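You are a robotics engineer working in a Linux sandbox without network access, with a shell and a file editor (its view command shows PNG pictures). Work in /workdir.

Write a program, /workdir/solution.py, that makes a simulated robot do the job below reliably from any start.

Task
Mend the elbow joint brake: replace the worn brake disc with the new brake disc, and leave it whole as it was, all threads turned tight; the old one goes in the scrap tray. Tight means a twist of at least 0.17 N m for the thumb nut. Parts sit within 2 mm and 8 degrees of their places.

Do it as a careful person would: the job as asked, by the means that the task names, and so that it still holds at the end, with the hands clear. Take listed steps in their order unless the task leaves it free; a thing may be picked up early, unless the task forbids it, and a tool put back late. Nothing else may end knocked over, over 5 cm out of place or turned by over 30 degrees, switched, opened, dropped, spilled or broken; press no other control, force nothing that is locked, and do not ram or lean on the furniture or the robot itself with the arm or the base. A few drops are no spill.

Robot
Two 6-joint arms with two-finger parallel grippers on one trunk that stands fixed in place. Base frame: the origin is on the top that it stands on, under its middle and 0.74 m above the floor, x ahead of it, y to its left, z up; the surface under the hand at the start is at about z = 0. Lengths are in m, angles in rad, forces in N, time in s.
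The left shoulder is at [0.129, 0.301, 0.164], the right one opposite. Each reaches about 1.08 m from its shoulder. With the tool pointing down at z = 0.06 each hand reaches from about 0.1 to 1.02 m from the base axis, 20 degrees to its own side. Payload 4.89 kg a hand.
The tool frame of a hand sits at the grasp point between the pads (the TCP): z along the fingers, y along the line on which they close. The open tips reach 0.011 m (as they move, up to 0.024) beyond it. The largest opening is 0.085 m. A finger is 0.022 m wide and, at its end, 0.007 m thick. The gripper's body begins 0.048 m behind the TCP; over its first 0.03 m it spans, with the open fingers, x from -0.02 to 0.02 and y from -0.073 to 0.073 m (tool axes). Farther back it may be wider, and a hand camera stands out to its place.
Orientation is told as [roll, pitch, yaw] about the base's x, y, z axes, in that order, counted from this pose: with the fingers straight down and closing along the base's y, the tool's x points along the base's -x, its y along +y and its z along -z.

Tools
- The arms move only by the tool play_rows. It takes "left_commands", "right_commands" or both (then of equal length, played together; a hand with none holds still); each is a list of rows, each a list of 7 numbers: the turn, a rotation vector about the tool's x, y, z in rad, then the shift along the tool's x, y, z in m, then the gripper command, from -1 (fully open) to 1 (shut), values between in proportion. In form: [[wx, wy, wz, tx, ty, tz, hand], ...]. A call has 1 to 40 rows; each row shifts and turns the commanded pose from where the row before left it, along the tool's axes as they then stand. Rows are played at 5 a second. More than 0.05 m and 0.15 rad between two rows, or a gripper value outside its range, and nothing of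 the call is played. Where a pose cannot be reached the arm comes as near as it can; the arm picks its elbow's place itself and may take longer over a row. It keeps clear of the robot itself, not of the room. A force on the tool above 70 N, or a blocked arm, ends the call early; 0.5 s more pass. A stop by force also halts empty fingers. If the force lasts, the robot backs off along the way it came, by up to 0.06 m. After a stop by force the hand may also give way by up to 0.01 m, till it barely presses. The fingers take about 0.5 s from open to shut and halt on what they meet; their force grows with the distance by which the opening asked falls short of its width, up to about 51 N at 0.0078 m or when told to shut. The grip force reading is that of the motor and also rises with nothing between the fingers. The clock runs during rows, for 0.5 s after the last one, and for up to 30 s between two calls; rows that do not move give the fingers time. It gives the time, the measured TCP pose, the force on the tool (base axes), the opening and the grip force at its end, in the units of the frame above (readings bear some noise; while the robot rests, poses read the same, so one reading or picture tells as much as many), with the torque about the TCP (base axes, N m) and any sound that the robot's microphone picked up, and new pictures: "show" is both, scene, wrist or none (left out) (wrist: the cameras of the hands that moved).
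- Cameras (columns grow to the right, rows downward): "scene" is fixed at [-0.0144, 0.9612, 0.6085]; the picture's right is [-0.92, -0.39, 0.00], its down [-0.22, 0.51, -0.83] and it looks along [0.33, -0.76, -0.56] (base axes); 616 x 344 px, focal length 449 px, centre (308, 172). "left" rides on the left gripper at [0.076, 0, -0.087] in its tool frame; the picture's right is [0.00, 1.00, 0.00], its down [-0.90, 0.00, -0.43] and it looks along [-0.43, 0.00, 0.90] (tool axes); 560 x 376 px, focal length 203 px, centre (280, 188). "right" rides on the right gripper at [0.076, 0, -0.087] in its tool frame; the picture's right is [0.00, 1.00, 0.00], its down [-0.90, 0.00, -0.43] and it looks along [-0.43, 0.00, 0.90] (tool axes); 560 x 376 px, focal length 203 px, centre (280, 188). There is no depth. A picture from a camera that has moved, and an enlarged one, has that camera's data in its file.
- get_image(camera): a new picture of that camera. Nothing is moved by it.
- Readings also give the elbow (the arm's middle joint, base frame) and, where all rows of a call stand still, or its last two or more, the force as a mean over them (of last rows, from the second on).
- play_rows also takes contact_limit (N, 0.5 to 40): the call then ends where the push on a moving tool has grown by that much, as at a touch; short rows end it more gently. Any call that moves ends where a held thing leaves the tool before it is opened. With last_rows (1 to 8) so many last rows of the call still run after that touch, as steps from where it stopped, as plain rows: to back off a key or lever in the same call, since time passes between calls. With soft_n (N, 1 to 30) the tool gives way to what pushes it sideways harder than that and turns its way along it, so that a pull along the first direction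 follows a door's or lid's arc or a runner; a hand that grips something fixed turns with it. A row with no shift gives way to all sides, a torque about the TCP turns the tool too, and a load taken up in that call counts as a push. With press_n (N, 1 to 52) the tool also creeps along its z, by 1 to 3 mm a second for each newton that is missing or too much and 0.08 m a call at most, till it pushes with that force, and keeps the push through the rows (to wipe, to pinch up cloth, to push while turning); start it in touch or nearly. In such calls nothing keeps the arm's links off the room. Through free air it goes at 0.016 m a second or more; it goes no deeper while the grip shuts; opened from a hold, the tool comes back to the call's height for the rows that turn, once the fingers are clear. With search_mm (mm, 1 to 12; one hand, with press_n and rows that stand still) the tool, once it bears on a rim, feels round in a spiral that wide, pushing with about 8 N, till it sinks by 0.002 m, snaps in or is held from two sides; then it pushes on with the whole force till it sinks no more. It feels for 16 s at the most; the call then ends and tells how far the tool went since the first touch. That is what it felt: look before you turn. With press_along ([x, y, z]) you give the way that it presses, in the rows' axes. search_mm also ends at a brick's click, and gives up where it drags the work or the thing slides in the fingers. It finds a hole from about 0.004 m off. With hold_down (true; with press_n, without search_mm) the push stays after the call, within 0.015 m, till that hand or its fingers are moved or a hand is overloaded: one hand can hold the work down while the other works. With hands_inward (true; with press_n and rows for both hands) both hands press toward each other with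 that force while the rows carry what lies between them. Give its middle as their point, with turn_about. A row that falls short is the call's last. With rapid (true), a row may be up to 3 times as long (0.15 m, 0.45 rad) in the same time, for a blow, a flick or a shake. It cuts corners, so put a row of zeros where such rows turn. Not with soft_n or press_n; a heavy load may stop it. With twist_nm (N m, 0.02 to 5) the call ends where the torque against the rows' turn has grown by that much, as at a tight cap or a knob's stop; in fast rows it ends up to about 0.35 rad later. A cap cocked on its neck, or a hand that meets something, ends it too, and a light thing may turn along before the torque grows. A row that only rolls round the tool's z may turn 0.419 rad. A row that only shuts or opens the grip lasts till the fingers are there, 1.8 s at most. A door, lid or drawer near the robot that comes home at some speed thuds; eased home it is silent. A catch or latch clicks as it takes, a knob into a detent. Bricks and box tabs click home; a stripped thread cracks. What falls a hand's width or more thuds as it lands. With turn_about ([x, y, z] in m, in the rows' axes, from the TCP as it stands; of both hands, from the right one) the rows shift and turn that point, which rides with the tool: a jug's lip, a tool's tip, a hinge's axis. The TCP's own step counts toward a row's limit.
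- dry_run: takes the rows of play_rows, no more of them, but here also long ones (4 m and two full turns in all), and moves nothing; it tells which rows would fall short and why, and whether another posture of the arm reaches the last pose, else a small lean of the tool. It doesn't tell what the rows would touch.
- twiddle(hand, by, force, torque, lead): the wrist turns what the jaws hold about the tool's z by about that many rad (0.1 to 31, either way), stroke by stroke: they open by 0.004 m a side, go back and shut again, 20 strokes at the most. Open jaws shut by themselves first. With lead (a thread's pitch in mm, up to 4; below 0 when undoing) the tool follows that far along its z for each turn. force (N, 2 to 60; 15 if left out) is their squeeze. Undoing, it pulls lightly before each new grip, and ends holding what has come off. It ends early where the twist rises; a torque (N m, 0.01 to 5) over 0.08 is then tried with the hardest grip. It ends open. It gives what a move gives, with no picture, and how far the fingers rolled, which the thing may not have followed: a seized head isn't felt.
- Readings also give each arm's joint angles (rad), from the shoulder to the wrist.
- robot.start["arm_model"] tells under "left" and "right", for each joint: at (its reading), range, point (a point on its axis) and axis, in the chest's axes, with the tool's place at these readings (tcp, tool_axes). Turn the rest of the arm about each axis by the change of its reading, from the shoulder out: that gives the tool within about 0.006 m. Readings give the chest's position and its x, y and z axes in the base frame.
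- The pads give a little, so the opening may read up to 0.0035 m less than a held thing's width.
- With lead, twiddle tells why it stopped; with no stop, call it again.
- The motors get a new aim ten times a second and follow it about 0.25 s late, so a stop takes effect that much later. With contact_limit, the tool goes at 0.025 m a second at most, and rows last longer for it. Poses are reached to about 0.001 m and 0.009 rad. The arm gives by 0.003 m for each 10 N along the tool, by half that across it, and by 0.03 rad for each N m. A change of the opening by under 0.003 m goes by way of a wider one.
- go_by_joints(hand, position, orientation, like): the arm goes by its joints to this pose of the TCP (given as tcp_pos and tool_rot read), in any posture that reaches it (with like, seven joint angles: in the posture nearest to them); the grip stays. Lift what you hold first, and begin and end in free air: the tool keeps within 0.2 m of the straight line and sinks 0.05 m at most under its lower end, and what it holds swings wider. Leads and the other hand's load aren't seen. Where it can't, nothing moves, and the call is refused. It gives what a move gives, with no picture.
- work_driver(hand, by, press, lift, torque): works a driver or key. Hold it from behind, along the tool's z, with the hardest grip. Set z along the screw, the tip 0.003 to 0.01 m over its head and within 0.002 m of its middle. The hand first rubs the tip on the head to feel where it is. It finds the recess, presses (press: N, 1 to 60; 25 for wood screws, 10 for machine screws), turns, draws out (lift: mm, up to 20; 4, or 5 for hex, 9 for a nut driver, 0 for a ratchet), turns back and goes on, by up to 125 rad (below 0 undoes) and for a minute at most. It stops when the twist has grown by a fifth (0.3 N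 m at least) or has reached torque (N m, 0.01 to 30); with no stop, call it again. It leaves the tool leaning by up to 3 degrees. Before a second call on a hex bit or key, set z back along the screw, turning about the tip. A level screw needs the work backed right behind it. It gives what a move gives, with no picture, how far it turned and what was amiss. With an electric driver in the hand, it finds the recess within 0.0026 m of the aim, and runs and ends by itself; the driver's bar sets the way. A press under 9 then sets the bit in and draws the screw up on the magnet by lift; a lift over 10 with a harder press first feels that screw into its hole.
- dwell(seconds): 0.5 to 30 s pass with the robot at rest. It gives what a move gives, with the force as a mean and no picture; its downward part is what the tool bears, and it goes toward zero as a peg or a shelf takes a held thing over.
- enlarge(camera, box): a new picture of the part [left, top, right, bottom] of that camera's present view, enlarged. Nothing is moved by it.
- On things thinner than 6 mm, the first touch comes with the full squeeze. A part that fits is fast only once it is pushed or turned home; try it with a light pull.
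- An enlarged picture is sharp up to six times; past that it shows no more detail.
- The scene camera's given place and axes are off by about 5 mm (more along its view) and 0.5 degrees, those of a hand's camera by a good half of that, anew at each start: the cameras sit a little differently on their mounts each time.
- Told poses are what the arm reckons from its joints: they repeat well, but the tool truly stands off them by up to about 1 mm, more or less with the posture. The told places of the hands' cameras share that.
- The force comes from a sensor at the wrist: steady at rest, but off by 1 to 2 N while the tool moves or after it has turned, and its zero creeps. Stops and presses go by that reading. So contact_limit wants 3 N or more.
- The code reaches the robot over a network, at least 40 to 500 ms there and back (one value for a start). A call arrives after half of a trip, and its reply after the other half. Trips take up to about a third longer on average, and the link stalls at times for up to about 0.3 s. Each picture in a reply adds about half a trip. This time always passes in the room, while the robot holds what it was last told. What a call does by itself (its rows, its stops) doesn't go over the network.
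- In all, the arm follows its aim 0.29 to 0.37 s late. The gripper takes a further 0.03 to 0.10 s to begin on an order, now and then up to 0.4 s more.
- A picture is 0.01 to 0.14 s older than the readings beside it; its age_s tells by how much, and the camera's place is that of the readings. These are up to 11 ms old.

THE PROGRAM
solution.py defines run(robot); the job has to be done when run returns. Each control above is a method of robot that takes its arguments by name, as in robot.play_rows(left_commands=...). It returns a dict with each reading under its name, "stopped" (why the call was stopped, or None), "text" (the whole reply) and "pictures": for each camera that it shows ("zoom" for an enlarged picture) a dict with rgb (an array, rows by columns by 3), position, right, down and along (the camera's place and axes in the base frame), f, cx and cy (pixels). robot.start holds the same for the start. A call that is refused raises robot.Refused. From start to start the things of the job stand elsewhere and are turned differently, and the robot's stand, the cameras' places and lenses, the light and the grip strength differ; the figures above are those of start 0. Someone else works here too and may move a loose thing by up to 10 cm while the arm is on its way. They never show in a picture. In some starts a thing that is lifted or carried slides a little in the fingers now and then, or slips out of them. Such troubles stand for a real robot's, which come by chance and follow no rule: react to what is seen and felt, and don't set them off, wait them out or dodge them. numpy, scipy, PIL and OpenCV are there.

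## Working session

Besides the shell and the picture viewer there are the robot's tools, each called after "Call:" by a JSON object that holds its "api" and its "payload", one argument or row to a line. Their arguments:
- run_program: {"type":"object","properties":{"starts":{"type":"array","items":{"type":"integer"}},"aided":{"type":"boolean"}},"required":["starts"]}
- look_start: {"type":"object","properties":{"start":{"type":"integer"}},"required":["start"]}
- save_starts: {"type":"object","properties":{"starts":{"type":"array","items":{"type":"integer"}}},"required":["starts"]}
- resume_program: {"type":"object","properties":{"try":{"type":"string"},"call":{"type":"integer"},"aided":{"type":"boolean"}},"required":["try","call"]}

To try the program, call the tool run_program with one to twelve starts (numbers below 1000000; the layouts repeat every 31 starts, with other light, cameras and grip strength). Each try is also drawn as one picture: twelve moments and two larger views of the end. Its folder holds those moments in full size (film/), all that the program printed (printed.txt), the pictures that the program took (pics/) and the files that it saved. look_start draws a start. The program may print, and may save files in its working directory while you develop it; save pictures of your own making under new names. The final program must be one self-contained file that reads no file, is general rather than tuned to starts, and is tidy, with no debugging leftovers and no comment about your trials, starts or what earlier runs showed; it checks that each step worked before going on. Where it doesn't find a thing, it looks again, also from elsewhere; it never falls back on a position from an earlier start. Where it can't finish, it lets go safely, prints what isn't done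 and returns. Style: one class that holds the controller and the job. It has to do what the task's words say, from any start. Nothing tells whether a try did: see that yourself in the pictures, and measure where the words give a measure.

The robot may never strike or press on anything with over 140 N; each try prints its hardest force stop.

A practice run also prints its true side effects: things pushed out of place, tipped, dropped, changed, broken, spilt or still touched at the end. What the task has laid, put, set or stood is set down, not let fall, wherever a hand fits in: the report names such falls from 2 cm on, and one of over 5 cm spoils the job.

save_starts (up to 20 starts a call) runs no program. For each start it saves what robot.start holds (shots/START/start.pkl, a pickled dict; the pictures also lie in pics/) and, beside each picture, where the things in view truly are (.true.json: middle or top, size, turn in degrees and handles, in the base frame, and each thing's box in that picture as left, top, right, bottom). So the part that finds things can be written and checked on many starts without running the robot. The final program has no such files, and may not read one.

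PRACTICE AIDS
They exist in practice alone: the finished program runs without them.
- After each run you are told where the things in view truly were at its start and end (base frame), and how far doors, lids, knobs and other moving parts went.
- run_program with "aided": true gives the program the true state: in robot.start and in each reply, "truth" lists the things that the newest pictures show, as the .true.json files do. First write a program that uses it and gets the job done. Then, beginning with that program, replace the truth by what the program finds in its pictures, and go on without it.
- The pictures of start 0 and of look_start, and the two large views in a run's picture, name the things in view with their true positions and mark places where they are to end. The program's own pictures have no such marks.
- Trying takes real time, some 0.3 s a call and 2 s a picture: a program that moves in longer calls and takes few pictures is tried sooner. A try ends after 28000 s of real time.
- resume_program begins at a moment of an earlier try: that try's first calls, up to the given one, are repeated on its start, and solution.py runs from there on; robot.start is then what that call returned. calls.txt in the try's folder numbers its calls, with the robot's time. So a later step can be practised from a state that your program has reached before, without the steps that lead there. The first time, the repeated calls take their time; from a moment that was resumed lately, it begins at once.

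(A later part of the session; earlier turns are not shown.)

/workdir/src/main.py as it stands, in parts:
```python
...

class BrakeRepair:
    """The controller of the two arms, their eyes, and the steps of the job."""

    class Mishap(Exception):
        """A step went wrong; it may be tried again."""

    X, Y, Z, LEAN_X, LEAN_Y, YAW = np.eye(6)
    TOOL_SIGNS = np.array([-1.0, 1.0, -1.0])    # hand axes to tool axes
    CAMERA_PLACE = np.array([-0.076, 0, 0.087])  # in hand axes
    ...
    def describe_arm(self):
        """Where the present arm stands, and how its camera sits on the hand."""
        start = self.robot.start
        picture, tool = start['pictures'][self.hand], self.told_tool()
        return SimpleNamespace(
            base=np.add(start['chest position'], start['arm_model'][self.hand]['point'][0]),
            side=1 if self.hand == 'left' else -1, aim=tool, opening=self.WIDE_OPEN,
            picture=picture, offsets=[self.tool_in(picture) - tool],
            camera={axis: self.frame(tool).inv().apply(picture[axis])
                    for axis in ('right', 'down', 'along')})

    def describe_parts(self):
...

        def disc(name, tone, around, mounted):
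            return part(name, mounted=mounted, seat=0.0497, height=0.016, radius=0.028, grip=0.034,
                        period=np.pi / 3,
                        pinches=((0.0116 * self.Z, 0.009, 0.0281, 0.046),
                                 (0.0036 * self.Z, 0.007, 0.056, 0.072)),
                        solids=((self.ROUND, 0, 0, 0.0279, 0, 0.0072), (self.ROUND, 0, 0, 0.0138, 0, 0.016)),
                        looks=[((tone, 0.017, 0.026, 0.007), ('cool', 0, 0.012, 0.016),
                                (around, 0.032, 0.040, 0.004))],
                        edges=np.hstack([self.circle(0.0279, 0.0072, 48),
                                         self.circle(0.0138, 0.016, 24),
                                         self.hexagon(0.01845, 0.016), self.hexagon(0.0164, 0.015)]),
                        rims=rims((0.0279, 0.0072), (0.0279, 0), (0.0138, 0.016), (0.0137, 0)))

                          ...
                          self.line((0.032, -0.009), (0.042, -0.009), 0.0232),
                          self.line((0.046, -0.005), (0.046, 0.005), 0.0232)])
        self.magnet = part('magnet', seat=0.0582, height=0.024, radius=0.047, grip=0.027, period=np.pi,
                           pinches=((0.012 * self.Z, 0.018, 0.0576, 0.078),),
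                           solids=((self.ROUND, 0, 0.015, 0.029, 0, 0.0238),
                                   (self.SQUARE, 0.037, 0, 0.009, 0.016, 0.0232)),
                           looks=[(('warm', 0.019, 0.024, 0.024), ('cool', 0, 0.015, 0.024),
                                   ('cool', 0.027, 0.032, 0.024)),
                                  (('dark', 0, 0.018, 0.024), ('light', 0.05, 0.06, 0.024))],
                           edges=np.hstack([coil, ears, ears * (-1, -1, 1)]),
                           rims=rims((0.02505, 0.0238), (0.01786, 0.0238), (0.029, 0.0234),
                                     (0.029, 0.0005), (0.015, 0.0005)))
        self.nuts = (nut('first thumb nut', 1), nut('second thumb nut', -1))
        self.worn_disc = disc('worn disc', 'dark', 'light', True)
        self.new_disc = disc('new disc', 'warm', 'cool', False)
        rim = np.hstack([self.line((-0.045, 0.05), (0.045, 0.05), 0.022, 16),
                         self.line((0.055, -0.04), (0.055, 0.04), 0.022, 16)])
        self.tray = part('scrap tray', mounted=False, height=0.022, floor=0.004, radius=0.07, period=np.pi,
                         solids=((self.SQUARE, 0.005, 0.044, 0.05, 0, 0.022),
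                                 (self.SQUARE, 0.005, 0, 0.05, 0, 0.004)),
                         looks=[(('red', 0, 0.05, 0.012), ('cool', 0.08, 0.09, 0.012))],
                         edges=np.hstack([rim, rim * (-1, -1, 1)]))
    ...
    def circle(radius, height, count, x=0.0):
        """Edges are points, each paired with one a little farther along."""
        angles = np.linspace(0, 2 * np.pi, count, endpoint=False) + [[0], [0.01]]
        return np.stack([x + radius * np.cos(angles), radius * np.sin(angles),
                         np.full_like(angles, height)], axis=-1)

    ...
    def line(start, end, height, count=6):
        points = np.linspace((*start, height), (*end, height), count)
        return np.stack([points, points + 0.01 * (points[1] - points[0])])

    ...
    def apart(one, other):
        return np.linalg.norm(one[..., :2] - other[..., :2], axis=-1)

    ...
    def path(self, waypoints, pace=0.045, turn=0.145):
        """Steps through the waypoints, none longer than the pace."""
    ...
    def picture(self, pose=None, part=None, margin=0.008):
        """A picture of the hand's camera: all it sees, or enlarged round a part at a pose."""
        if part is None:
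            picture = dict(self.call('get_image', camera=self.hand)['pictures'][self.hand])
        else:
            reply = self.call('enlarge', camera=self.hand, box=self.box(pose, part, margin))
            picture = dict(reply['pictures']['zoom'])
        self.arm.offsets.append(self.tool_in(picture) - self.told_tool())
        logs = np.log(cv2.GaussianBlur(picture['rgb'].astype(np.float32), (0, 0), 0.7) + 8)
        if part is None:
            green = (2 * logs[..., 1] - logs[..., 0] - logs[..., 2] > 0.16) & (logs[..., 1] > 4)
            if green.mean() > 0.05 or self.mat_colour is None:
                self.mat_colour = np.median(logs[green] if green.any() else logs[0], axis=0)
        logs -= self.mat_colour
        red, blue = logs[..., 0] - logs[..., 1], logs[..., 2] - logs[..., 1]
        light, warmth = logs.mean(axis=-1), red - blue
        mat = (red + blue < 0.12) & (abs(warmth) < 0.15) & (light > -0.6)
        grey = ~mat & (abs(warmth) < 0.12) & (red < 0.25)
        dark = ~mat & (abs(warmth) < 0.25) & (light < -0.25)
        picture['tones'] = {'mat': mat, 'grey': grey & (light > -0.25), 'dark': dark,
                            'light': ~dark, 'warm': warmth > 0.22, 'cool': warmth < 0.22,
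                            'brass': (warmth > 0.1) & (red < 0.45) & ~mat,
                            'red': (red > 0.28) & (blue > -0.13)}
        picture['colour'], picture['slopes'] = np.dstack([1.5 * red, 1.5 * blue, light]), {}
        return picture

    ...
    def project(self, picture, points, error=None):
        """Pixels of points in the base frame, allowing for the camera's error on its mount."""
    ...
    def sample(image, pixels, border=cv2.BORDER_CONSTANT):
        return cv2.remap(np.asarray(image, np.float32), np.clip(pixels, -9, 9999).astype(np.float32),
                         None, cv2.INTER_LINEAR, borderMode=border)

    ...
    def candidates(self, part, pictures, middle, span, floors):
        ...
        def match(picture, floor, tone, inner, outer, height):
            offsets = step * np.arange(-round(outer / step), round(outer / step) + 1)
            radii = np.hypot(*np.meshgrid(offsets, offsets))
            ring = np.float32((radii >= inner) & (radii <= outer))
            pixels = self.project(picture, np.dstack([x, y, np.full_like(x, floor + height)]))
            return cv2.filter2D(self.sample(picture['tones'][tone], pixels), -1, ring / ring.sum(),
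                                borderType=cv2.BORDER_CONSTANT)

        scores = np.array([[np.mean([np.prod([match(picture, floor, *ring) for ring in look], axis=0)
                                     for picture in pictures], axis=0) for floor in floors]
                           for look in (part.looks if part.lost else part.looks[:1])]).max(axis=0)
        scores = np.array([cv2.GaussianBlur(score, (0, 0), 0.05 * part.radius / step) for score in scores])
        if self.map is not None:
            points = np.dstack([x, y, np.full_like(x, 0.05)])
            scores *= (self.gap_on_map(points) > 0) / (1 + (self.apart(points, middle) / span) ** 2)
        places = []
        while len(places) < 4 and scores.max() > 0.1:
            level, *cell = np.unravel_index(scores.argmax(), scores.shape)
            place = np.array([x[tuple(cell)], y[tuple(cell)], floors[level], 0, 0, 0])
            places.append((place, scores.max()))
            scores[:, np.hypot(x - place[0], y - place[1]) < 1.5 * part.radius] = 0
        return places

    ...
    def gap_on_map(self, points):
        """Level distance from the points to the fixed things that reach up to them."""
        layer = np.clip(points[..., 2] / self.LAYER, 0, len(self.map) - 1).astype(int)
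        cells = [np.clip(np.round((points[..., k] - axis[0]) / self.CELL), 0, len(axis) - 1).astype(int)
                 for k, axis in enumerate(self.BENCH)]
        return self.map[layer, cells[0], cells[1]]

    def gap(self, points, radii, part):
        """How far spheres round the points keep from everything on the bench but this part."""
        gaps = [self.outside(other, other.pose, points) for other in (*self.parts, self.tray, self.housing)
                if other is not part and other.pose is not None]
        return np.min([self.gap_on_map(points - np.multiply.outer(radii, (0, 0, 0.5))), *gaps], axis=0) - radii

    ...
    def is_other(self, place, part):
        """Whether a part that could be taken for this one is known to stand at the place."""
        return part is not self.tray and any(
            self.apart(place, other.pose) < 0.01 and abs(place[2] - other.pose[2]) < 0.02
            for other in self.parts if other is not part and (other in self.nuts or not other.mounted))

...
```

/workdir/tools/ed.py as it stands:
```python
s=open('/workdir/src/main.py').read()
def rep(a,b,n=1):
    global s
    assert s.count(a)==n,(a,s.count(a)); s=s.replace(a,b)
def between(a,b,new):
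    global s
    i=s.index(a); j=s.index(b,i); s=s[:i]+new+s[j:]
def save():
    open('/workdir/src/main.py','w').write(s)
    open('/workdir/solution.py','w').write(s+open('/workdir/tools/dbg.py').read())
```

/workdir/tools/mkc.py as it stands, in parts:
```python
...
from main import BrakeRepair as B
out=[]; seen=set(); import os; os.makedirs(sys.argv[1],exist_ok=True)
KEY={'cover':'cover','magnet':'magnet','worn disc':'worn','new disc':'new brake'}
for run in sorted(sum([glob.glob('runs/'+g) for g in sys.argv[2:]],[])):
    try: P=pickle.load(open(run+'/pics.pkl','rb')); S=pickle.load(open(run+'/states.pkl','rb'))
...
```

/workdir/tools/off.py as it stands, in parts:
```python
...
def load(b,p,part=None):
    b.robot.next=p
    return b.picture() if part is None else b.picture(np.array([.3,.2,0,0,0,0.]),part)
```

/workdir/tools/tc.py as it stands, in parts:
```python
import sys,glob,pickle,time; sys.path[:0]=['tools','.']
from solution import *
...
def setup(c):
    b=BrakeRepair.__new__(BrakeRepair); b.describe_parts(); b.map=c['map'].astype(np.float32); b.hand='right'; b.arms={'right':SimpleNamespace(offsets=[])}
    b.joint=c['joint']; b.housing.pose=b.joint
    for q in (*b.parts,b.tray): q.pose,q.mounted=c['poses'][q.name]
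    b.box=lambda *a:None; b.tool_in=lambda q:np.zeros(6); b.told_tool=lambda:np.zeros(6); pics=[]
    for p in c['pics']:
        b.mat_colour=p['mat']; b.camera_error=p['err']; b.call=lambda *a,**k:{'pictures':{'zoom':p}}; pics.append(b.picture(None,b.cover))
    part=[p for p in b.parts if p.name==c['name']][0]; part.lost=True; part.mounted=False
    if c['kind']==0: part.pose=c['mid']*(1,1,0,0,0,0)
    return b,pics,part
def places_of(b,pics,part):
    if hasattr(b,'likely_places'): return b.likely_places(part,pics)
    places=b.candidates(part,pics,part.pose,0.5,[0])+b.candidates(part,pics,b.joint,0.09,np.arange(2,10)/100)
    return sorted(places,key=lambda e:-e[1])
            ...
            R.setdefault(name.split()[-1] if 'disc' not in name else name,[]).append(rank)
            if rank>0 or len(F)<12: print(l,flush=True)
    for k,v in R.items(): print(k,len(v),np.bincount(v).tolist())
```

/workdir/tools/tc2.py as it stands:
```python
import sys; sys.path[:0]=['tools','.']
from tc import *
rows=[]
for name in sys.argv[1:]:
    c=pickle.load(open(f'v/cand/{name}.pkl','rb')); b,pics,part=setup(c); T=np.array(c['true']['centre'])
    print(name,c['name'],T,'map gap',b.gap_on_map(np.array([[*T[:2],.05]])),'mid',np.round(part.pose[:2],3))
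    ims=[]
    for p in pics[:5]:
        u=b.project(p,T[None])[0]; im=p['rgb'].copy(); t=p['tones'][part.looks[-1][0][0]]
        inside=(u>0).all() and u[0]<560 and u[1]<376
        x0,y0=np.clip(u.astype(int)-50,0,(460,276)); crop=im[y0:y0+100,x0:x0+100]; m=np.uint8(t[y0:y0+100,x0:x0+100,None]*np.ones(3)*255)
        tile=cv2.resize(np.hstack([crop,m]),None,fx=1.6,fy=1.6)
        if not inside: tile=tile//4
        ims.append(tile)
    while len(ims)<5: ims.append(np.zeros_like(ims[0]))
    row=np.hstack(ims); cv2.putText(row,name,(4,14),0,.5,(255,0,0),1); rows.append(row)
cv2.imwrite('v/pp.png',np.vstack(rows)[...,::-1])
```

View /workdir/v/pp.png

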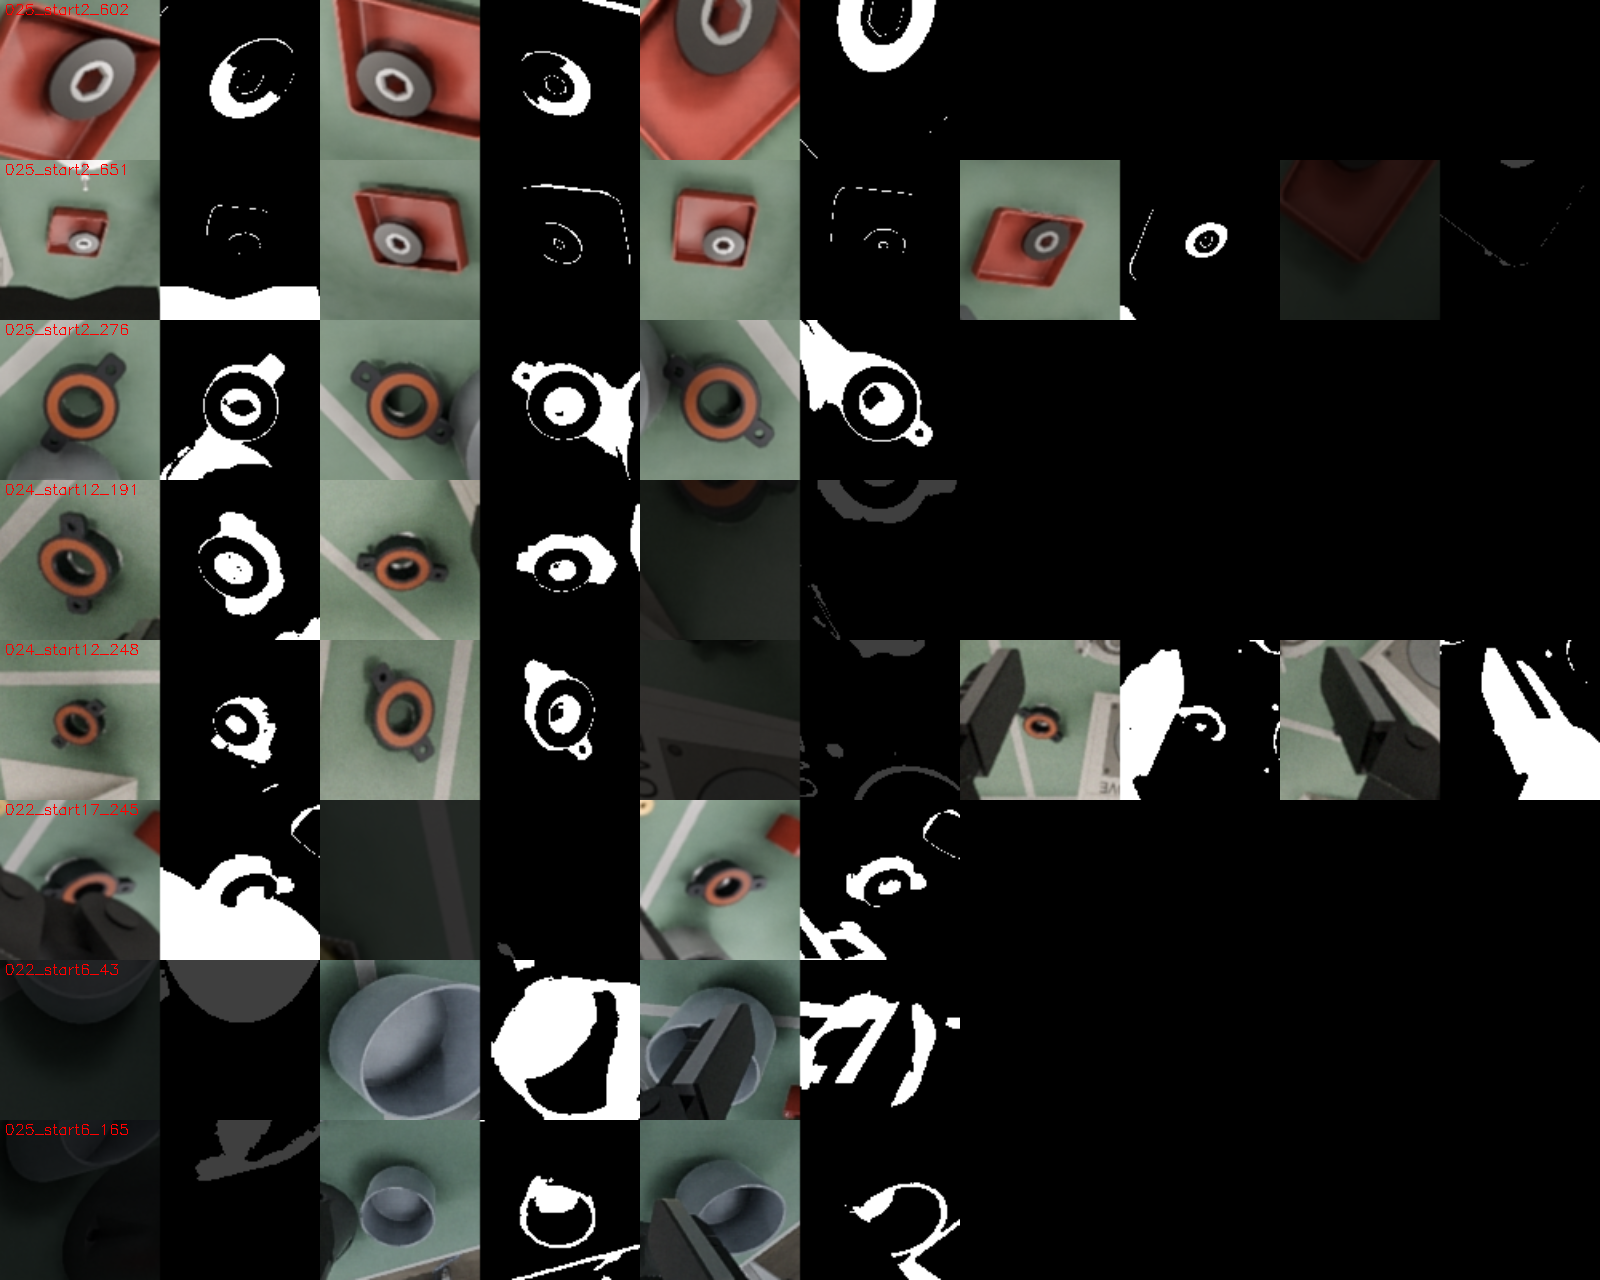

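```bash
cd /workdir && cat > tools/tc3.py <<'EOF'
import sys; sys.path[:0]=['tools','.']
from tc import *
for name in sys.argv[1:]:
    c=pickle.load(open(f'v/cand/{name}.pkl','rb')); b,pics,part=setup(c); T=np.array(c['true']['centre'])
    things={t['name']:t['centre'] for t in []}
    print(name,c['name'],T,'joint',np.round(b.joint[:2],3))
    for p,s in places_of(b,pics,part):
        near=min([q for q in (*b.parts,b.tray,b.housing) if q is not part],key=lambda q:b.apart(q.pose,p))
        print('   ',np.round(p[:3],3),round(float(s),2),near.name,round(float(b.apart(near.pose,p)),3),'map',np.round([b.gap_on_map(np.r_[p[:2],z]) for z in (0,.02,.04)],3),b.is_other(p,part))
EOF
python tools/tc3.py 025_start2_276 024_start12_191 022_start6_43 025_start6_165 025_start7_130
```

```text
025_start2_276 magnet [0.376 0.137 0.012] joint [0.273 0.276]
    [0.414 0.153 0.   ] 0.76 cover 0.043 map [0.065 0.106 0.109] False
    [0.342 0.319 0.   ] 0.47 worn disc 0.081 map [0.111 0.111 0.111] False
    [ 0.218 -0.061  0.   ] 0.44 first thumb nut 0.086 map [0.   0.03 0.03] False
    [0.536 0.151 0.   ] 0.44 cover 0.13 map [0.06  0.105 0.105] False
    [0.275 0.268 0.02 ] 0.39 worn disc 0.008 map [0.173 0.173 0.173] False
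    [0.205 0.286 0.08 ] 0.18 worn disc 0.069 map [0.109 0.109 0.109] False
    [0.339 0.302 0.02 ] 0.17 worn disc 0.071 map [0.115 0.115 0.115] False
024_start12_191 magnet [0.519 0.09  0.012] joint [0.323 0.225]
    [0.331 0.219 0.03 ] 0.67 worn disc 0.01 map [0.141 0.141 0.141] False
    [0.315 0.234 0.   ] 0.64 worn disc 0.012 map [0.159 0.159 0.159] False
    [0.509 0.246 0.   ] 0.55 worn disc 0.187 map [0.005 0.005 0.005] False
    [0.359 0.342 0.   ] 0.46 second thumb nut 0.015 map [0.133 0.133 0.133] False
    [0.221 0.226 0.   ] 0.38 cover 0.062 map [0.163 0.163 0.163] False
    [0.353 0.287 0.07 ] 0.18 second thumb nut 0.058 map [0.128 0.128 0.128] False
    [0.247 0.211 0.03 ] 0.1 worn disc 0.077 map [0.165 0.19  0.19 ] False
022_start6_43 cover [0.131 0.085 0.039] joint [0.272 0.275]
    [0.252 0.226 0.   ] 0.27 second thumb nut 0.052 map [0.    0.005 0.005] False
    [0.16  0.124 0.   ] 0.24 second thumb nut 0.169 map [0.031 0.135 0.135] False
    [0.212 0.294 0.   ] 0.19 second thumb nut 0.031 map [0.    0.015 0.015] False
    [0.426 0.238 0.   ] 0.17 first thumb nut 0.123 map [0.005 0.005 0.005] False
    [0.252 0.227 0.02 ] 0.12 second thumb nut 0.051 map [0.    0.005 0.005] False
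025_start6_165 cover [0.062 0.256 0.039] joint [0.272 0.275]
    [0.283 0.223 0.   ] 0.37 magnet 0.054 map [0.132 0.143 0.143] False
    [0.427 0.219 0.   ] 0.29 new disc 0.108 map [0.005 0.005 0.005] False
    [0.29  0.251 0.03 ] 0.26 first thumb nut 0.03 map [0.14 0.14 0.14] False
    [0.337 0.281 0.   ] 0.25 first thumb nut 0.029 map [0.095 0.095 0.095] False
    [0.437 0.353 0.   ] 0.22 first thumb nut 0.15 map [0.005 0.005 0.005] False
025_start7_130 first thumb nut [0.323 0.223 0.076] joint [0.323 0.226]
    [0.323 0.19  0.08 ] 0.63 second thumb nut 0.0 map [0.145 0.156 0.156] True
    [0.34  0.209 0.   ] 0.53 magnet 0.024 map [0.145 0.145 0.145] False
    [0.341 0.204 0.02 ] 0.44 second thumb nut 0.023 map [0.144 0.144 0.144] False
    [0.354 0.221 0.   ] 0.39 magnet 0.031 map [0.13 0.13 0.13] False
    [0.144 0.095 0.   ] 0.34 new disc 0.023 map [0.058 0.104 0.107] False
    [0.315 0.224 0.07 ] 0.34 magnet 0.008 map [0.17 0.17 0.17] False
    [0.168 0.063 0.   ] 0.34 new disc 0.022 map [0.025 0.116 0.117] False
    [0.341 0.186 0.05 ] 0.31 second thumb nut 0.018 map [0.14 0.14 0.14] False
```

```bash
cd /workdir && cat > tools/tc4.py <<'EOF'
import sys; sys.path[:0]=['tools','.']
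from tc import *
D={}
for f in sorted(glob.glob('v/cand/*.pkl')):
    c=pickle.load(open(f,'rb'))
    if c['kind']: continue
    b,pics,part=setup(c); T=np.array(c['true']['centre']); key='nut' if 'nut' in part.name else part.name
    rng=np.random.default_rng(0)
    for p in pics:
        u=b.project(p,T[None])[0]; r=p['f']*{'nut':.007,'cover':.035,'magnet':.028}.get(key,.024)/np.linalg.norm(T-p['position'])
        if not(r<u[0]<560-r and r<u[1]<215-r): continue
        a=rng.random(150)*6.283; q=u+r*np.sqrt(rng.random(150))[:,None]*np.c_[np.cos(a),np.sin(a)]
        col=b.sample(p['colour'],q[None])[0]; rgb=b.sample(p['rgb'],q[None])[0]
        D.setdefault(key,[]).append(np.c_[col[:,0]/1.5,col[:,1]/1.5,col[:,2],rgb])
tiles=[]
for k,v in D.items():
    v=np.vstack(v); row=[]
    for X,Y,xr,yr in((v[:,0],v[:,1],(-.3,1.1),(-1.,.5)),(v[:,0]-v[:,1],v[:,2],(-.4,1.8),(-1.8,.8))):
        im=np.full((330,330,3),255,np.uint8)
        for g in np.arange(-2,2,.2):
            x=int((g-xr[0])/(xr[1]-xr[0])*330); y=330-int((g-yr[0])/(yr[1]-yr[0])*330); cc=(0,0,255) if abs(g)<.01 else (220,220,220)
            cv2.line(im,(x,0),(x,330),cc); cv2.line(im,(0,y),(330,y),cc)
        for x,y,rgb in zip(X,Y,v[:,3:]): cv2.circle(im,(int((x-xr[0])/(xr[1]-xr[0])*330),330-int((y-yr[0])/(yr[1]-yr[0])*330)),1,rgb.tolist(),-1)
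        cv2.putText(im,k,(4,14),0,.5,(255,0,0),1); row.append(im)
    tiles.append(np.vstack(row))
cv2.imwrite('v/pp.png',np.hstack(tiles)[...,::-1])
EOF
python tools/tc4.py
```

```text
(no output)
```

View /workdir/v/pp.png

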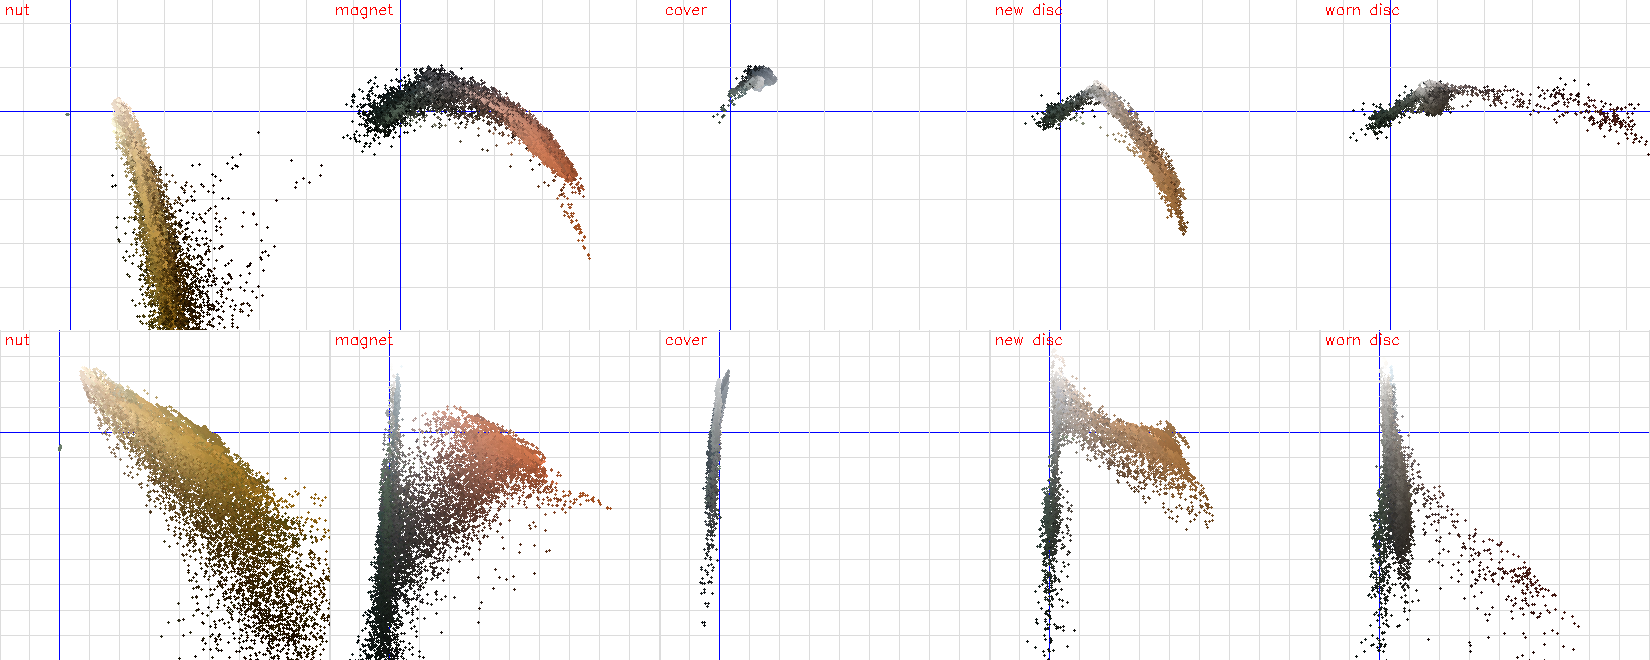

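```bash
cd /workdir && python tools/tc3.py 022_start9_42 022_start10_177 024_start6_260 022_start17_527 022_start12_460; python tools/tc2.py 022_start9_42 022_start10_177 024_start6_260 022_start17_527 022_start12_460 025_start7_130 025_start11_129 022_start9_340 >/dev/null
```

```text
022_start9_42 cover [0.273 0.275 0.084] joint [0.273 0.274]
    [0.256 0.232 0.   ] 0.45 magnet 0.045 map [0.    0.005 0.005] False
    [0.226 0.306 0.   ] 0.35 second thumb nut 0.034 map [0.    0.005 0.005] False
    [0.366 0.204 0.   ] 0.28 first thumb nut 0.09 map [0.005 0.005 0.005] False
    [0.304 0.328 0.   ] 0.26 first thumb nut 0.054 map [0.    0.005 0.005] False
    [0.257 0.232 0.02 ] 0.24 magnet 0.045 map [0.    0.005 0.005] False
    [0.329 0.264 0.08 ] 0.11 first thumb nut 0.022 map [0.    0.005 0.005] False
    [0.247 0.328 0.02 ] 0.11 second thumb nut 0.055 map [0.    0.005 0.005] False
022_start10_177 second thumb nut [0.323 0.261 0.096] joint [0.324 0.225]
    [0.306 0.105 0.   ] 0.76 first thumb nut 0.002 map [0.06  0.075 0.075] True
    [0.482 0.353 0.   ] 0.43 magnet 0.203 map [0.005 0.005 0.005] False
    [0.466 0.283 0.   ] 0.41 magnet 0.153 map [0.005 0.005 0.005] False
    [0.476 0.333 0.   ] 0.39 magnet 0.186 map [0.005 0.005 0.005] False
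    [0.336 0.153 0.09 ] 0.2 first thumb nut 0.058 map [0.01  0.025 0.025] False
    [0.292 0.165 0.07 ] 0.19 first thumb nut 0.062 map [0.    0.021 0.021] False
    [0.29  0.183 0.09 ] 0.18 magnet 0.054 map [0.    0.005 0.005] False
    [0.338 0.283 0.04 ] 0.17 magnet 0.06 map [0.    0.005 0.005] False
024_start6_260 second thumb nut [0.273 0.311 0.096] joint [0.272 0.275]
    [0.442 0.439 0.   ] 0.78 scrap tray 0.181 map [0.005 0.005 0.005] False
    [0.272 0.153 0.   ] 0.78 first thumb nut 0.002 map [0.06  0.143 0.144] True
    [0.436 0.373 0.   ] 0.74 scrap tray 0.184 map [0.005 0.005 0.005] False
    [0.436 0.391 0.   ] 0.7 scrap tray 0.179 map [0.005 0.005 0.005] False
    [0.272 0.311 0.09 ] 0.64 magnet 0.036 map [0.146 0.146 0.146] False
    [0.27  0.273 0.03 ] 0.33 magnet 0.003 map [0.16 0.16 0.16] False
    [0.276 0.291 0.02 ] 0.29 magnet 0.016 map [0.157 0.157 0.157] False
    [0.256 0.319 0.06 ] 0.26 magnet 0.047 map [0.128 0.128 0.128] False
022_start17_527 magnet [0.273 0.275 0.07 ] joint [0.273 0.275]
    [0.165 0.229 0.   ] 0.72 cover 0.062 map [0.045 0.064 0.064] False
    [0.227 0.453 0.   ] 0.46 scrap tray 0.128 map [0.082 0.082 0.082] False
    [0.143 0.391 0.   ] 0.26 new disc 0.174 map [0.005 0.005 0.005] False
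    [0.335 0.101 0.   ] 0.23 first thumb nut 0.082 map [0.005 0.089 0.089] False
    [0.231 0.233 0.09 ] 0.13 new disc 0.059 map [0.    0.005 0.005] False
022_start12_460 new disc [0.325 0.225 0.067] joint [0.323 0.225]
    [0.368 0.1   0.   ] 0.61 magnet 0.007 map [0.055 0.077 0.077] True
    [0.33 0.36 0.  ] 0.19 second thumb nut 0.021 map [0.07  0.085 0.085] False
    [0.212 0.392 0.   ] 0.17 worn disc 0.008 map [0.066 0.066 0.066] True
    [0.362 0.332 0.   ] 0.17 second thumb nut 0.022 map [0.04  0.059 0.059] False
    [0.301 0.273 0.02 ] 0.1 housing 0.053 map [0.    0.005 0.005] False
```

View /workdir/v/pp.png

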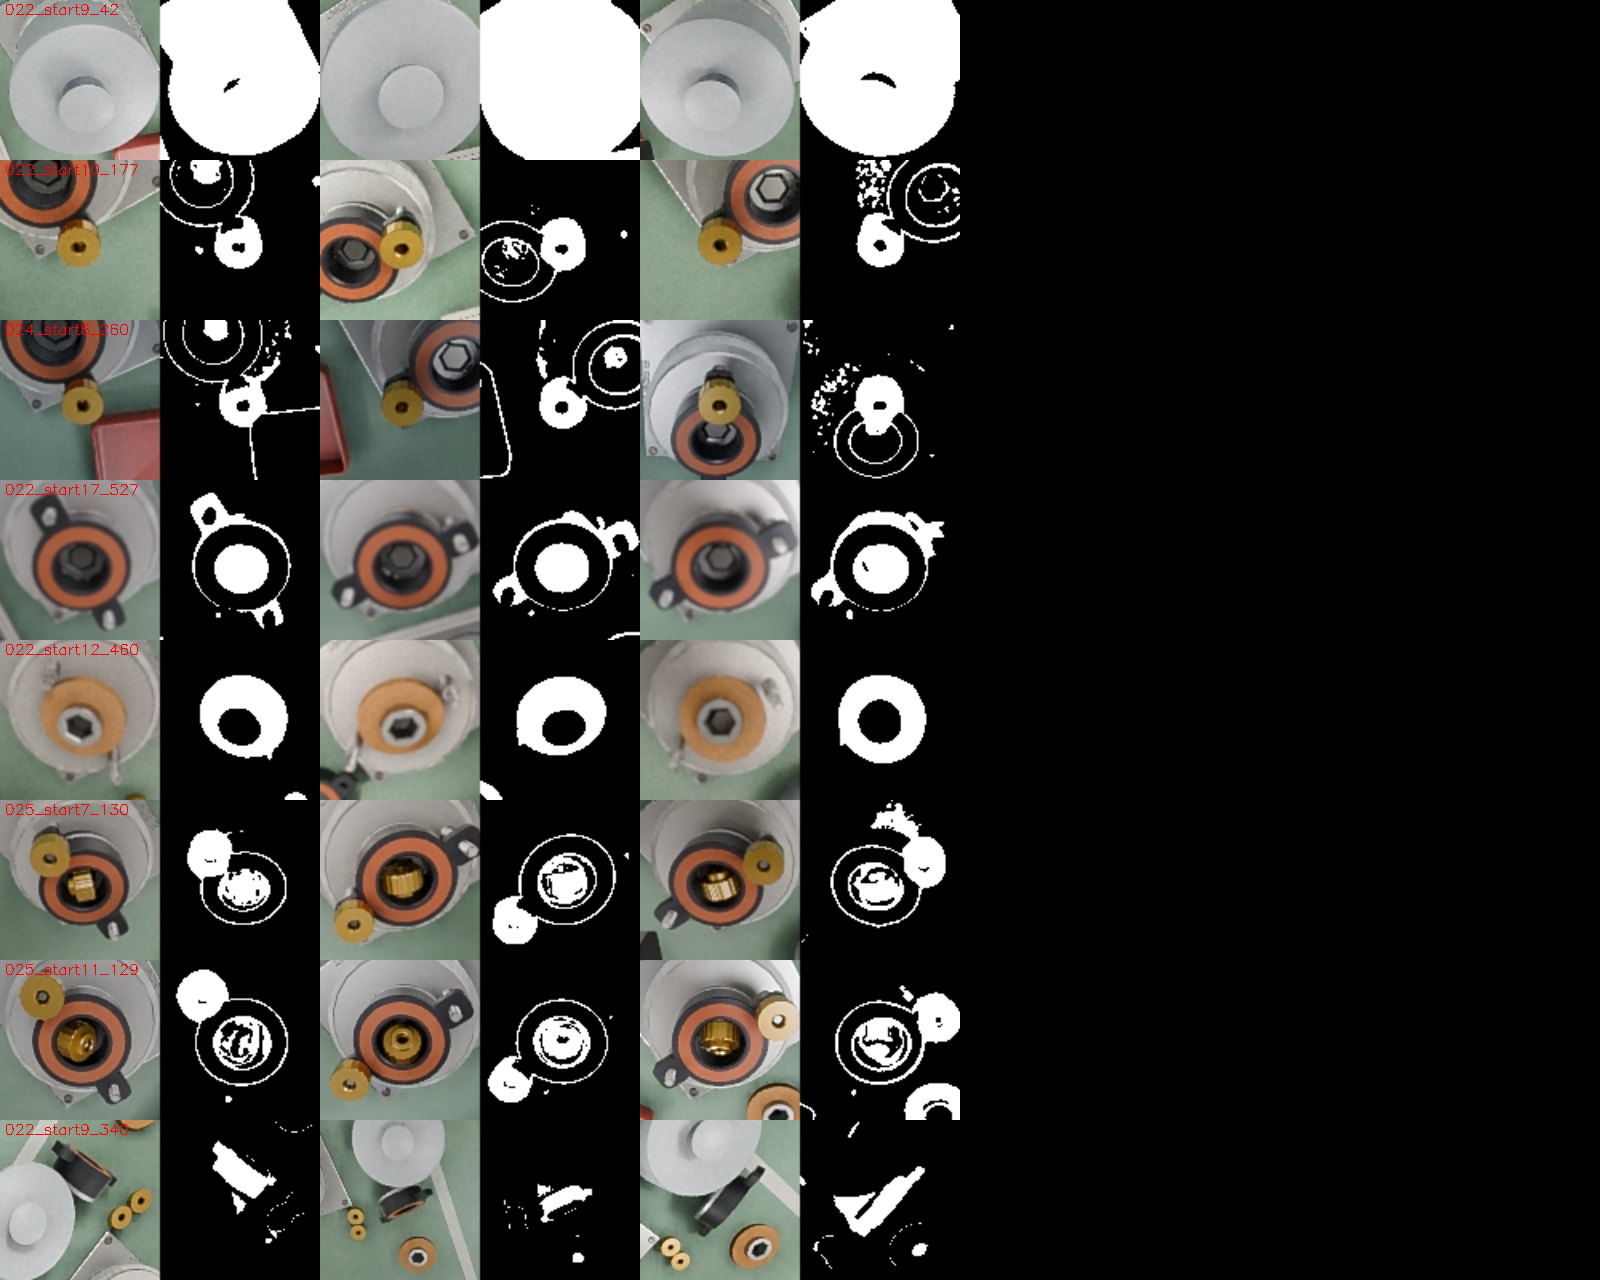

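```bash
cd /workdir && cp src/main.py src/main_v4.py && python - <<'EOF'
import sys; sys.path.insert(0,'tools'); from ed import *
rep("""        dark = ~mat & (abs(warmth) < 0.25) & (light < -0.25)
        picture['tones'] = {'mat': mat, 'grey': grey & (light > -0.25), 'dark': dark,
                            'light': ~dark, 'warm': warmth > 0.22, 'cool': warmth < 0.22,
                            'brass': (warmth > 0.1) & (red < 0.45) & ~mat,
                            'red': (red > 0.28) & (blue > -0.13)}
""","""        tones = {'mat': mat, 'grey': grey & (light > -GREY), 'warm': warmth > 0.22,
                 'dull': ~mat & (abs(warmth) < 0.25) & (light < DULL),
                 'black': ~mat & (abs(warmth) < 0.25) & (light < -BLACK),
                 'brass': (warmth > 0.18) & (red < 0.2 + 0.26 * warmth),
                 'red': (red > 0.28) & (blue > -0.13)}
        picture['tones'] = {**tones, **{f'not {name}': ~tone for name, tone in tones.items()}}
""")
import ed
ed.s=ed.s.replace("'cool'","'not warm'")
rep("(('brass', 0.004, 0.010, 0.0145), ('not warm', 0.018, 0.024, 0.007))","(('brass', 0.004, 0.010, 0.0145), ('not brass', 0.018, 0.024, 0.007))")
rep("(('dark', 0, 0.018, 0.024), ('light', 0.05, 0.06, 0.024))","(('black', 0, 0.018, 0.024), ('not black', 0.05, 0.06, 0.024))")
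rep("def disc(name, tone, around, mounted):","def disc(name, tone, mounted):")
rep("(around, 0.032, 0.040, 0.004)","(f'not {tone}', 0.032, 0.040, 0.004)")
rep("disc('worn disc', 'dark', 'light', True)","disc('worn disc', 'dull', True)")
rep("disc('new disc', 'warm', 'not warm', False)","disc('new disc', 'warm', False)")
rep("""        scores = np.array([[np.mean([np.prod([match(picture, floor, *ring) for ring in look], axis=0)
                                     for picture in pictures], axis=0) for floor in floors]
                           for look in (part.looks if part.lost else part.looks[:1])]).max(axis=0)
""","""        scores = np.array([[np.sort([np.prod([match(picture, floor, *ring) for ring in look], axis=0)
                                     for picture in pictures], axis=0)[int(len(pictures) * DROP):].mean(axis=0) for floor in floors]
                           for look in (part.looks if part.lost else part.looks[:1])]).max(axis=0)
""")
rep("""            scores *= (self.gap_on_map(points) > 0) / (1 + (self.apart(points, middle) / span) ** 2)
""","""            scores *= (self.gap_on_map(points) > 0) / (1 + (self.apart(points, middle) / span) ** 2)
            if MASK and part.lost and part in self.parts and max(floors) == 0:
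                points[..., 2] = max(part.height / 2, self.LAYER)
                scores *= self.gap(points, 0, part) > MASK * part.height
""")
rep("class BrakeRepair:","import os\nGREY,DULL,BLACK,DROP,MASK=[float(os.environ.get(k,v)) for k,v in dict(GREY=.25,DULL=.05,BLACK=.25,DROP=0,MASK=0).items()]\nclass BrakeRepair:")
save()
EOF
python - <<'EOF'
s=open('/workdir/tools/tc.py').read()
s=s.replace("    for q in (*b.parts,b.tray): q.pose","    cells=np.dstack(np.meshgrid(*b.BENCH,indexing='ij'))\n    if c['run'][:3]=='022': b.map[:,b.apart(cells,b.joint)<.11]=.05\n    for q in (*b.parts,b.tray): q.pose")
s=s.replace("if rank>0 or len(F)<12:","if rank>int(os.environ.get('SHOW',0)) or len(F)<12:").replace("import sys,","import os,sys,")
s=s.replace("for k,v in R.items(): print(k,len(v),np.bincount(v).tolist())","print(' | '.join(f'{k} {np.bincount(np.minimum(v,4),minlength=5).tolist()}' for k,v in R.items()))")
open('/workdir/tools/tc.py','w').write(s)
EOF
rm v/cand/022_start2_120.pkl v/cand/025_start18_261.pkl
export OMP_NUM_THREADS=1 SHOW=9; for e in "MASK=0" "MASK=.35" "MASK=.35 DROP=.4" "MASK=.35 GREY=.6 BLACK=.45 DULL=-.05" "MASK=.35 GREY=1 BLACK=.6 DULL=.15"; do echo $e; env $e python tools/tc.py; done
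```

```text
MASK=0
nut [51, 0, 0, 0, 0] | magnet [27, 3, 2, 1, 8] | cover [42, 5, 3, 1, 10] | new disc [17, 0, 0, 0, 0] | worn disc [21, 0, 0, 0, 1]
MASK=.35
nut [51, 0, 0, 0, 0] | magnet [27, 5, 0, 4, 5] | cover [48, 2, 1, 0, 10] | new disc [17, 0, 0, 0, 0] | worn disc [21, 0, 0, 0, 1]
MASK=.35 DROP=.4
nut [51, 0, 0, 0, 0] | magnet [21, 4, 7, 3, 6] | cover [48, 2, 1, 0, 10] | new disc [17, 0, 0, 0, 0] | worn disc [20, 1, 0, 0, 1]
MASK=.35 GREY=.6 BLACK=.45 DULL=-.05
nut [51, 0, 0, 0, 0] | magnet [30, 4, 3, 0, 4] | cover [48, 2, 1, 0, 10] | new disc [17, 0, 0, 0, 0] | worn disc [21, 0, 0, 0, 1]
MASK=.35 GREY=1 BLACK=.6 DULL=.15
nut [51, 0, 0, 0, 0] | magnet [31, 4, 2, 0, 4] | cover [47, 2, 3, 1, 8] | new disc [17, 0, 0, 0, 0] | worn disc [19, 2, 0, 0, 1]
```

```bash
cd /workdir && export OMP_NUM_THREADS=1 SHOW=0 MASK=.35 GREY=.6 BLACK=.5 DULL=0; python tools/tc.py; python tools/tc3.py 024_start12_191 022_start15_324
```

```text
022_start10_233  k0 magnet t180 z 12 dj 142 rank 1 [0.49, 0.48, 0.45, 0.44, 0.28] 0.7s
022_start10_278  k1 magnet t180 z 12 dj 142 rank 1 [0.4, 0.38, 0.36, 0.22, 0.18] 0.9s
022_start11_236  k0 magnet t  0 z 12 dj 109 rank 4 [0.66, 0.52, 0.39, 0.38, 0.36] 0.6s
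022_start11_553  k0 cover  t171 z 41 dj 352 rank 9 [0.31, 0.23, 0.22, 0.21, 0.19] 0.4s
022_start11_610  k1 cover  t175 z 40 dj 352 rank 9 [0.2, 0.2, 0.19, 0.19, 0.15] 0.5s
022_start11_673  k2 cover  t180 z 39 dj 353 rank 9 [0.35, 0.25, 0.23, 0.18, 0.16] 0.4s
022_start11_722  k0 cover  t180 z 39 dj 353 rank 9 [0.31, 0.23, 0.23, 0.21, 0.2] 0.4s
022_start11_779  k1 cover  t180 z 39 dj 353 rank 9 [0.2, 0.2, 0.2, 0.19, 0.18] 0.5s
022_start12_272  k0 magnet t  0 z 12 dj 126 rank 9 [0.46, 0.45, 0.38, 0.29, 0.17] 0.6s
022_start15_324  k0 magnet t  0 z 12 dj 156 rank 2 [0.56, 0.46, 0.42, 0.36, 0.26] 0.6s
022_start15_44   k0 cover  t 90 z 53 dj 297 rank 4 [0.3, 0.26, 0.22, 0.22, 0.2] 0.4s
022_start17_245  k0 magnet t  0 z 12 dj 295 rank 9 [0.5, 0.42, 0.29, 0.29, 0.23] 0.6s
022_start6_100   k1 cover  t180 z 39 dj 237 rank 9 [0.26, 0.21, 0.2, 0.19, 0.18] 0.5s
022_start6_163   k2 cover  t180 z 39 dj 237 rank 9 [0.31, 0.29, 0.28, 0.2, 0.18] 0.4s
022_start6_43    k0 cover  t180 z 39 dj 237 rank 9 [0.3, 0.28, 0.19, 0.14, 0.13] 0.4s
024_start12_191  k0 magnet t  0 z 12 dj 238 rank 2 [0.49, 0.38, 0.36, 0.34, 0.28] 0.7s
024_start12_248  k1 magnet t  0 z 12 dj 238 rank 1 [0.41, 0.3, 0.28, 0.24, 0.23] 0.9s
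024_start12_299  k2 magnet t  0 z 12 dj 238 rank 9 [0.38, 0.35, 0.24, 0.21, 0.17] 0.7s
024_start14_284  k0 magnet t180 z 12 dj 189 rank 1 [0.48, 0.43, 0.4, 0.34] 0.7s
025_start12_439  k0 magnet t  0 z 12 dj 135 rank 1 [0.74, 0.71, 0.46, 0.4, 0.37] 0.7s
025_start2_718   k2 n disc t180 z 12 dj 267 rank 9 [0.28, 0.24, 0.23, 0.2, 0.19] 0.5s
025_start6_165   k2 cover  t180 z 39 dj 211 rank 9 [0.31, 0.29, 0.29, 0.2, 0.18] 0.4s
025_start9_154   k1 cover  t 90 z 53 dj 303 rank 1 [0.36, 0.31, 0.27, 0.23, 0.18] 0.4s
025_start9_207   k2 cover  t 90 z 53 dj 303 rank 2 [0.34, 0.32, 0.26, 0.2, 0.18] 0.4s
025_start9_427   k2 cover  t 90 z 53 dj 295 rank 1 [0.31, 0.3, 0.24, 0.18, 0.15] 0.4s
nut [51, 0, 0, 0, 0] | magnet [30, 5, 2, 0, 4] | cover [48, 2, 1, 0, 10] | new disc [17, 0, 0, 0, 0] | worn disc [21, 0, 0, 0, 1]
024_start12_191 magnet [0.519 0.09  0.012] joint [0.323 0.225]
    [0.329 0.221 0.02 ] 0.49 worn disc 0.007 map [0.141 0.141 0.141] False
    [0.355 0.33  0.   ] 0.38 second thumb nut 0.018 map [0.136 0.136 0.136] False
    [0.487 0.08  0.   ] 0.36 first thumb nut 0.185 map [0.035 0.099 0.099] False
    [0.225 0.222 0.   ] 0.34 cover 0.064 map [0.17 0.17 0.17] False
    [0.543 0.162 0.   ] 0.28 worn disc 0.229 map [0.01 0.01 0.01] False
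    [0.355 0.287 0.07 ] 0.18 second thumb nut 0.059 map [0.128 0.128 0.128] False
022_start15_324 magnet [0.423 0.105 0.012] joint [0.323 0.225]
    [0.323 0.225 0.02 ] 0.56 housing 0.0 map [0.05 0.05 0.05] False
    [0.492 0.306 0.   ] 0.46 worn disc 0.167 map [0.015 0.015 0.015] False
    [0.422 0.104 0.   ] 0.42 second thumb nut 0.101 map [0.061 0.102 0.102] False
    [0.276 0.442 0.   ] 0.36 scrap tray 0.079 map [0.13 0.13 0.13] False
    [0.27  0.518 0.   ] 0.26 scrap tray 0.139 map [0.142 0.142 0.142] False
    [0.351 0.159 0.09 ] 0.13 second thumb nut 0.062 map [0.05 0.05 0.05] False
```

```bash
cd /workdir && export OMP_NUM_THREADS=1 SHOW=0 MASK=.35 GREY=.6 BLACK=.5 DULL=0; cat > /tmp/d.py <<'EOF'
import sys; sys.path[:0]=['tools','.']
from tc import *
rows=[]
for name in sys.argv[1:]:
    c=pickle.load(open(f'v/cand/{name}.pkl','rb')); b,pics,part=setup(c); T=np.array(c['true']['centre'])
    ax=np.arange(-.06,.06,.001); x,y=np.meshgrid(T[0]+ax,T[1]+ax); ims=[]
    for p in pics[:3]:
        px=b.project(p,np.dstack([x,y,np.full_like(x,.024)])); im=np.uint8(b.sample(p['rgb'],px)); w=np.uint8(b.sample(p['tones']['warm'],px)*255)
        t=cv2.resize(np.hstack([im,np.dstack([w]*3)]),None,fx=2,fy=2)
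        for r in(.019,.024): cv2.circle(t,(360,120),int(r*2000),(255,0,0))
        ims.append(t)
    while len(ims)<3: ims.append(ims[0]*0)
    rows.append(np.hstack(ims))
cv2.imwrite('v/pp.png',np.vstack(rows)[...,::-1])
EOF
python /tmp/d.py 024_start12_191 022_start15_324 022_start11_236 022_start12_272
```

```text
(no output)
```

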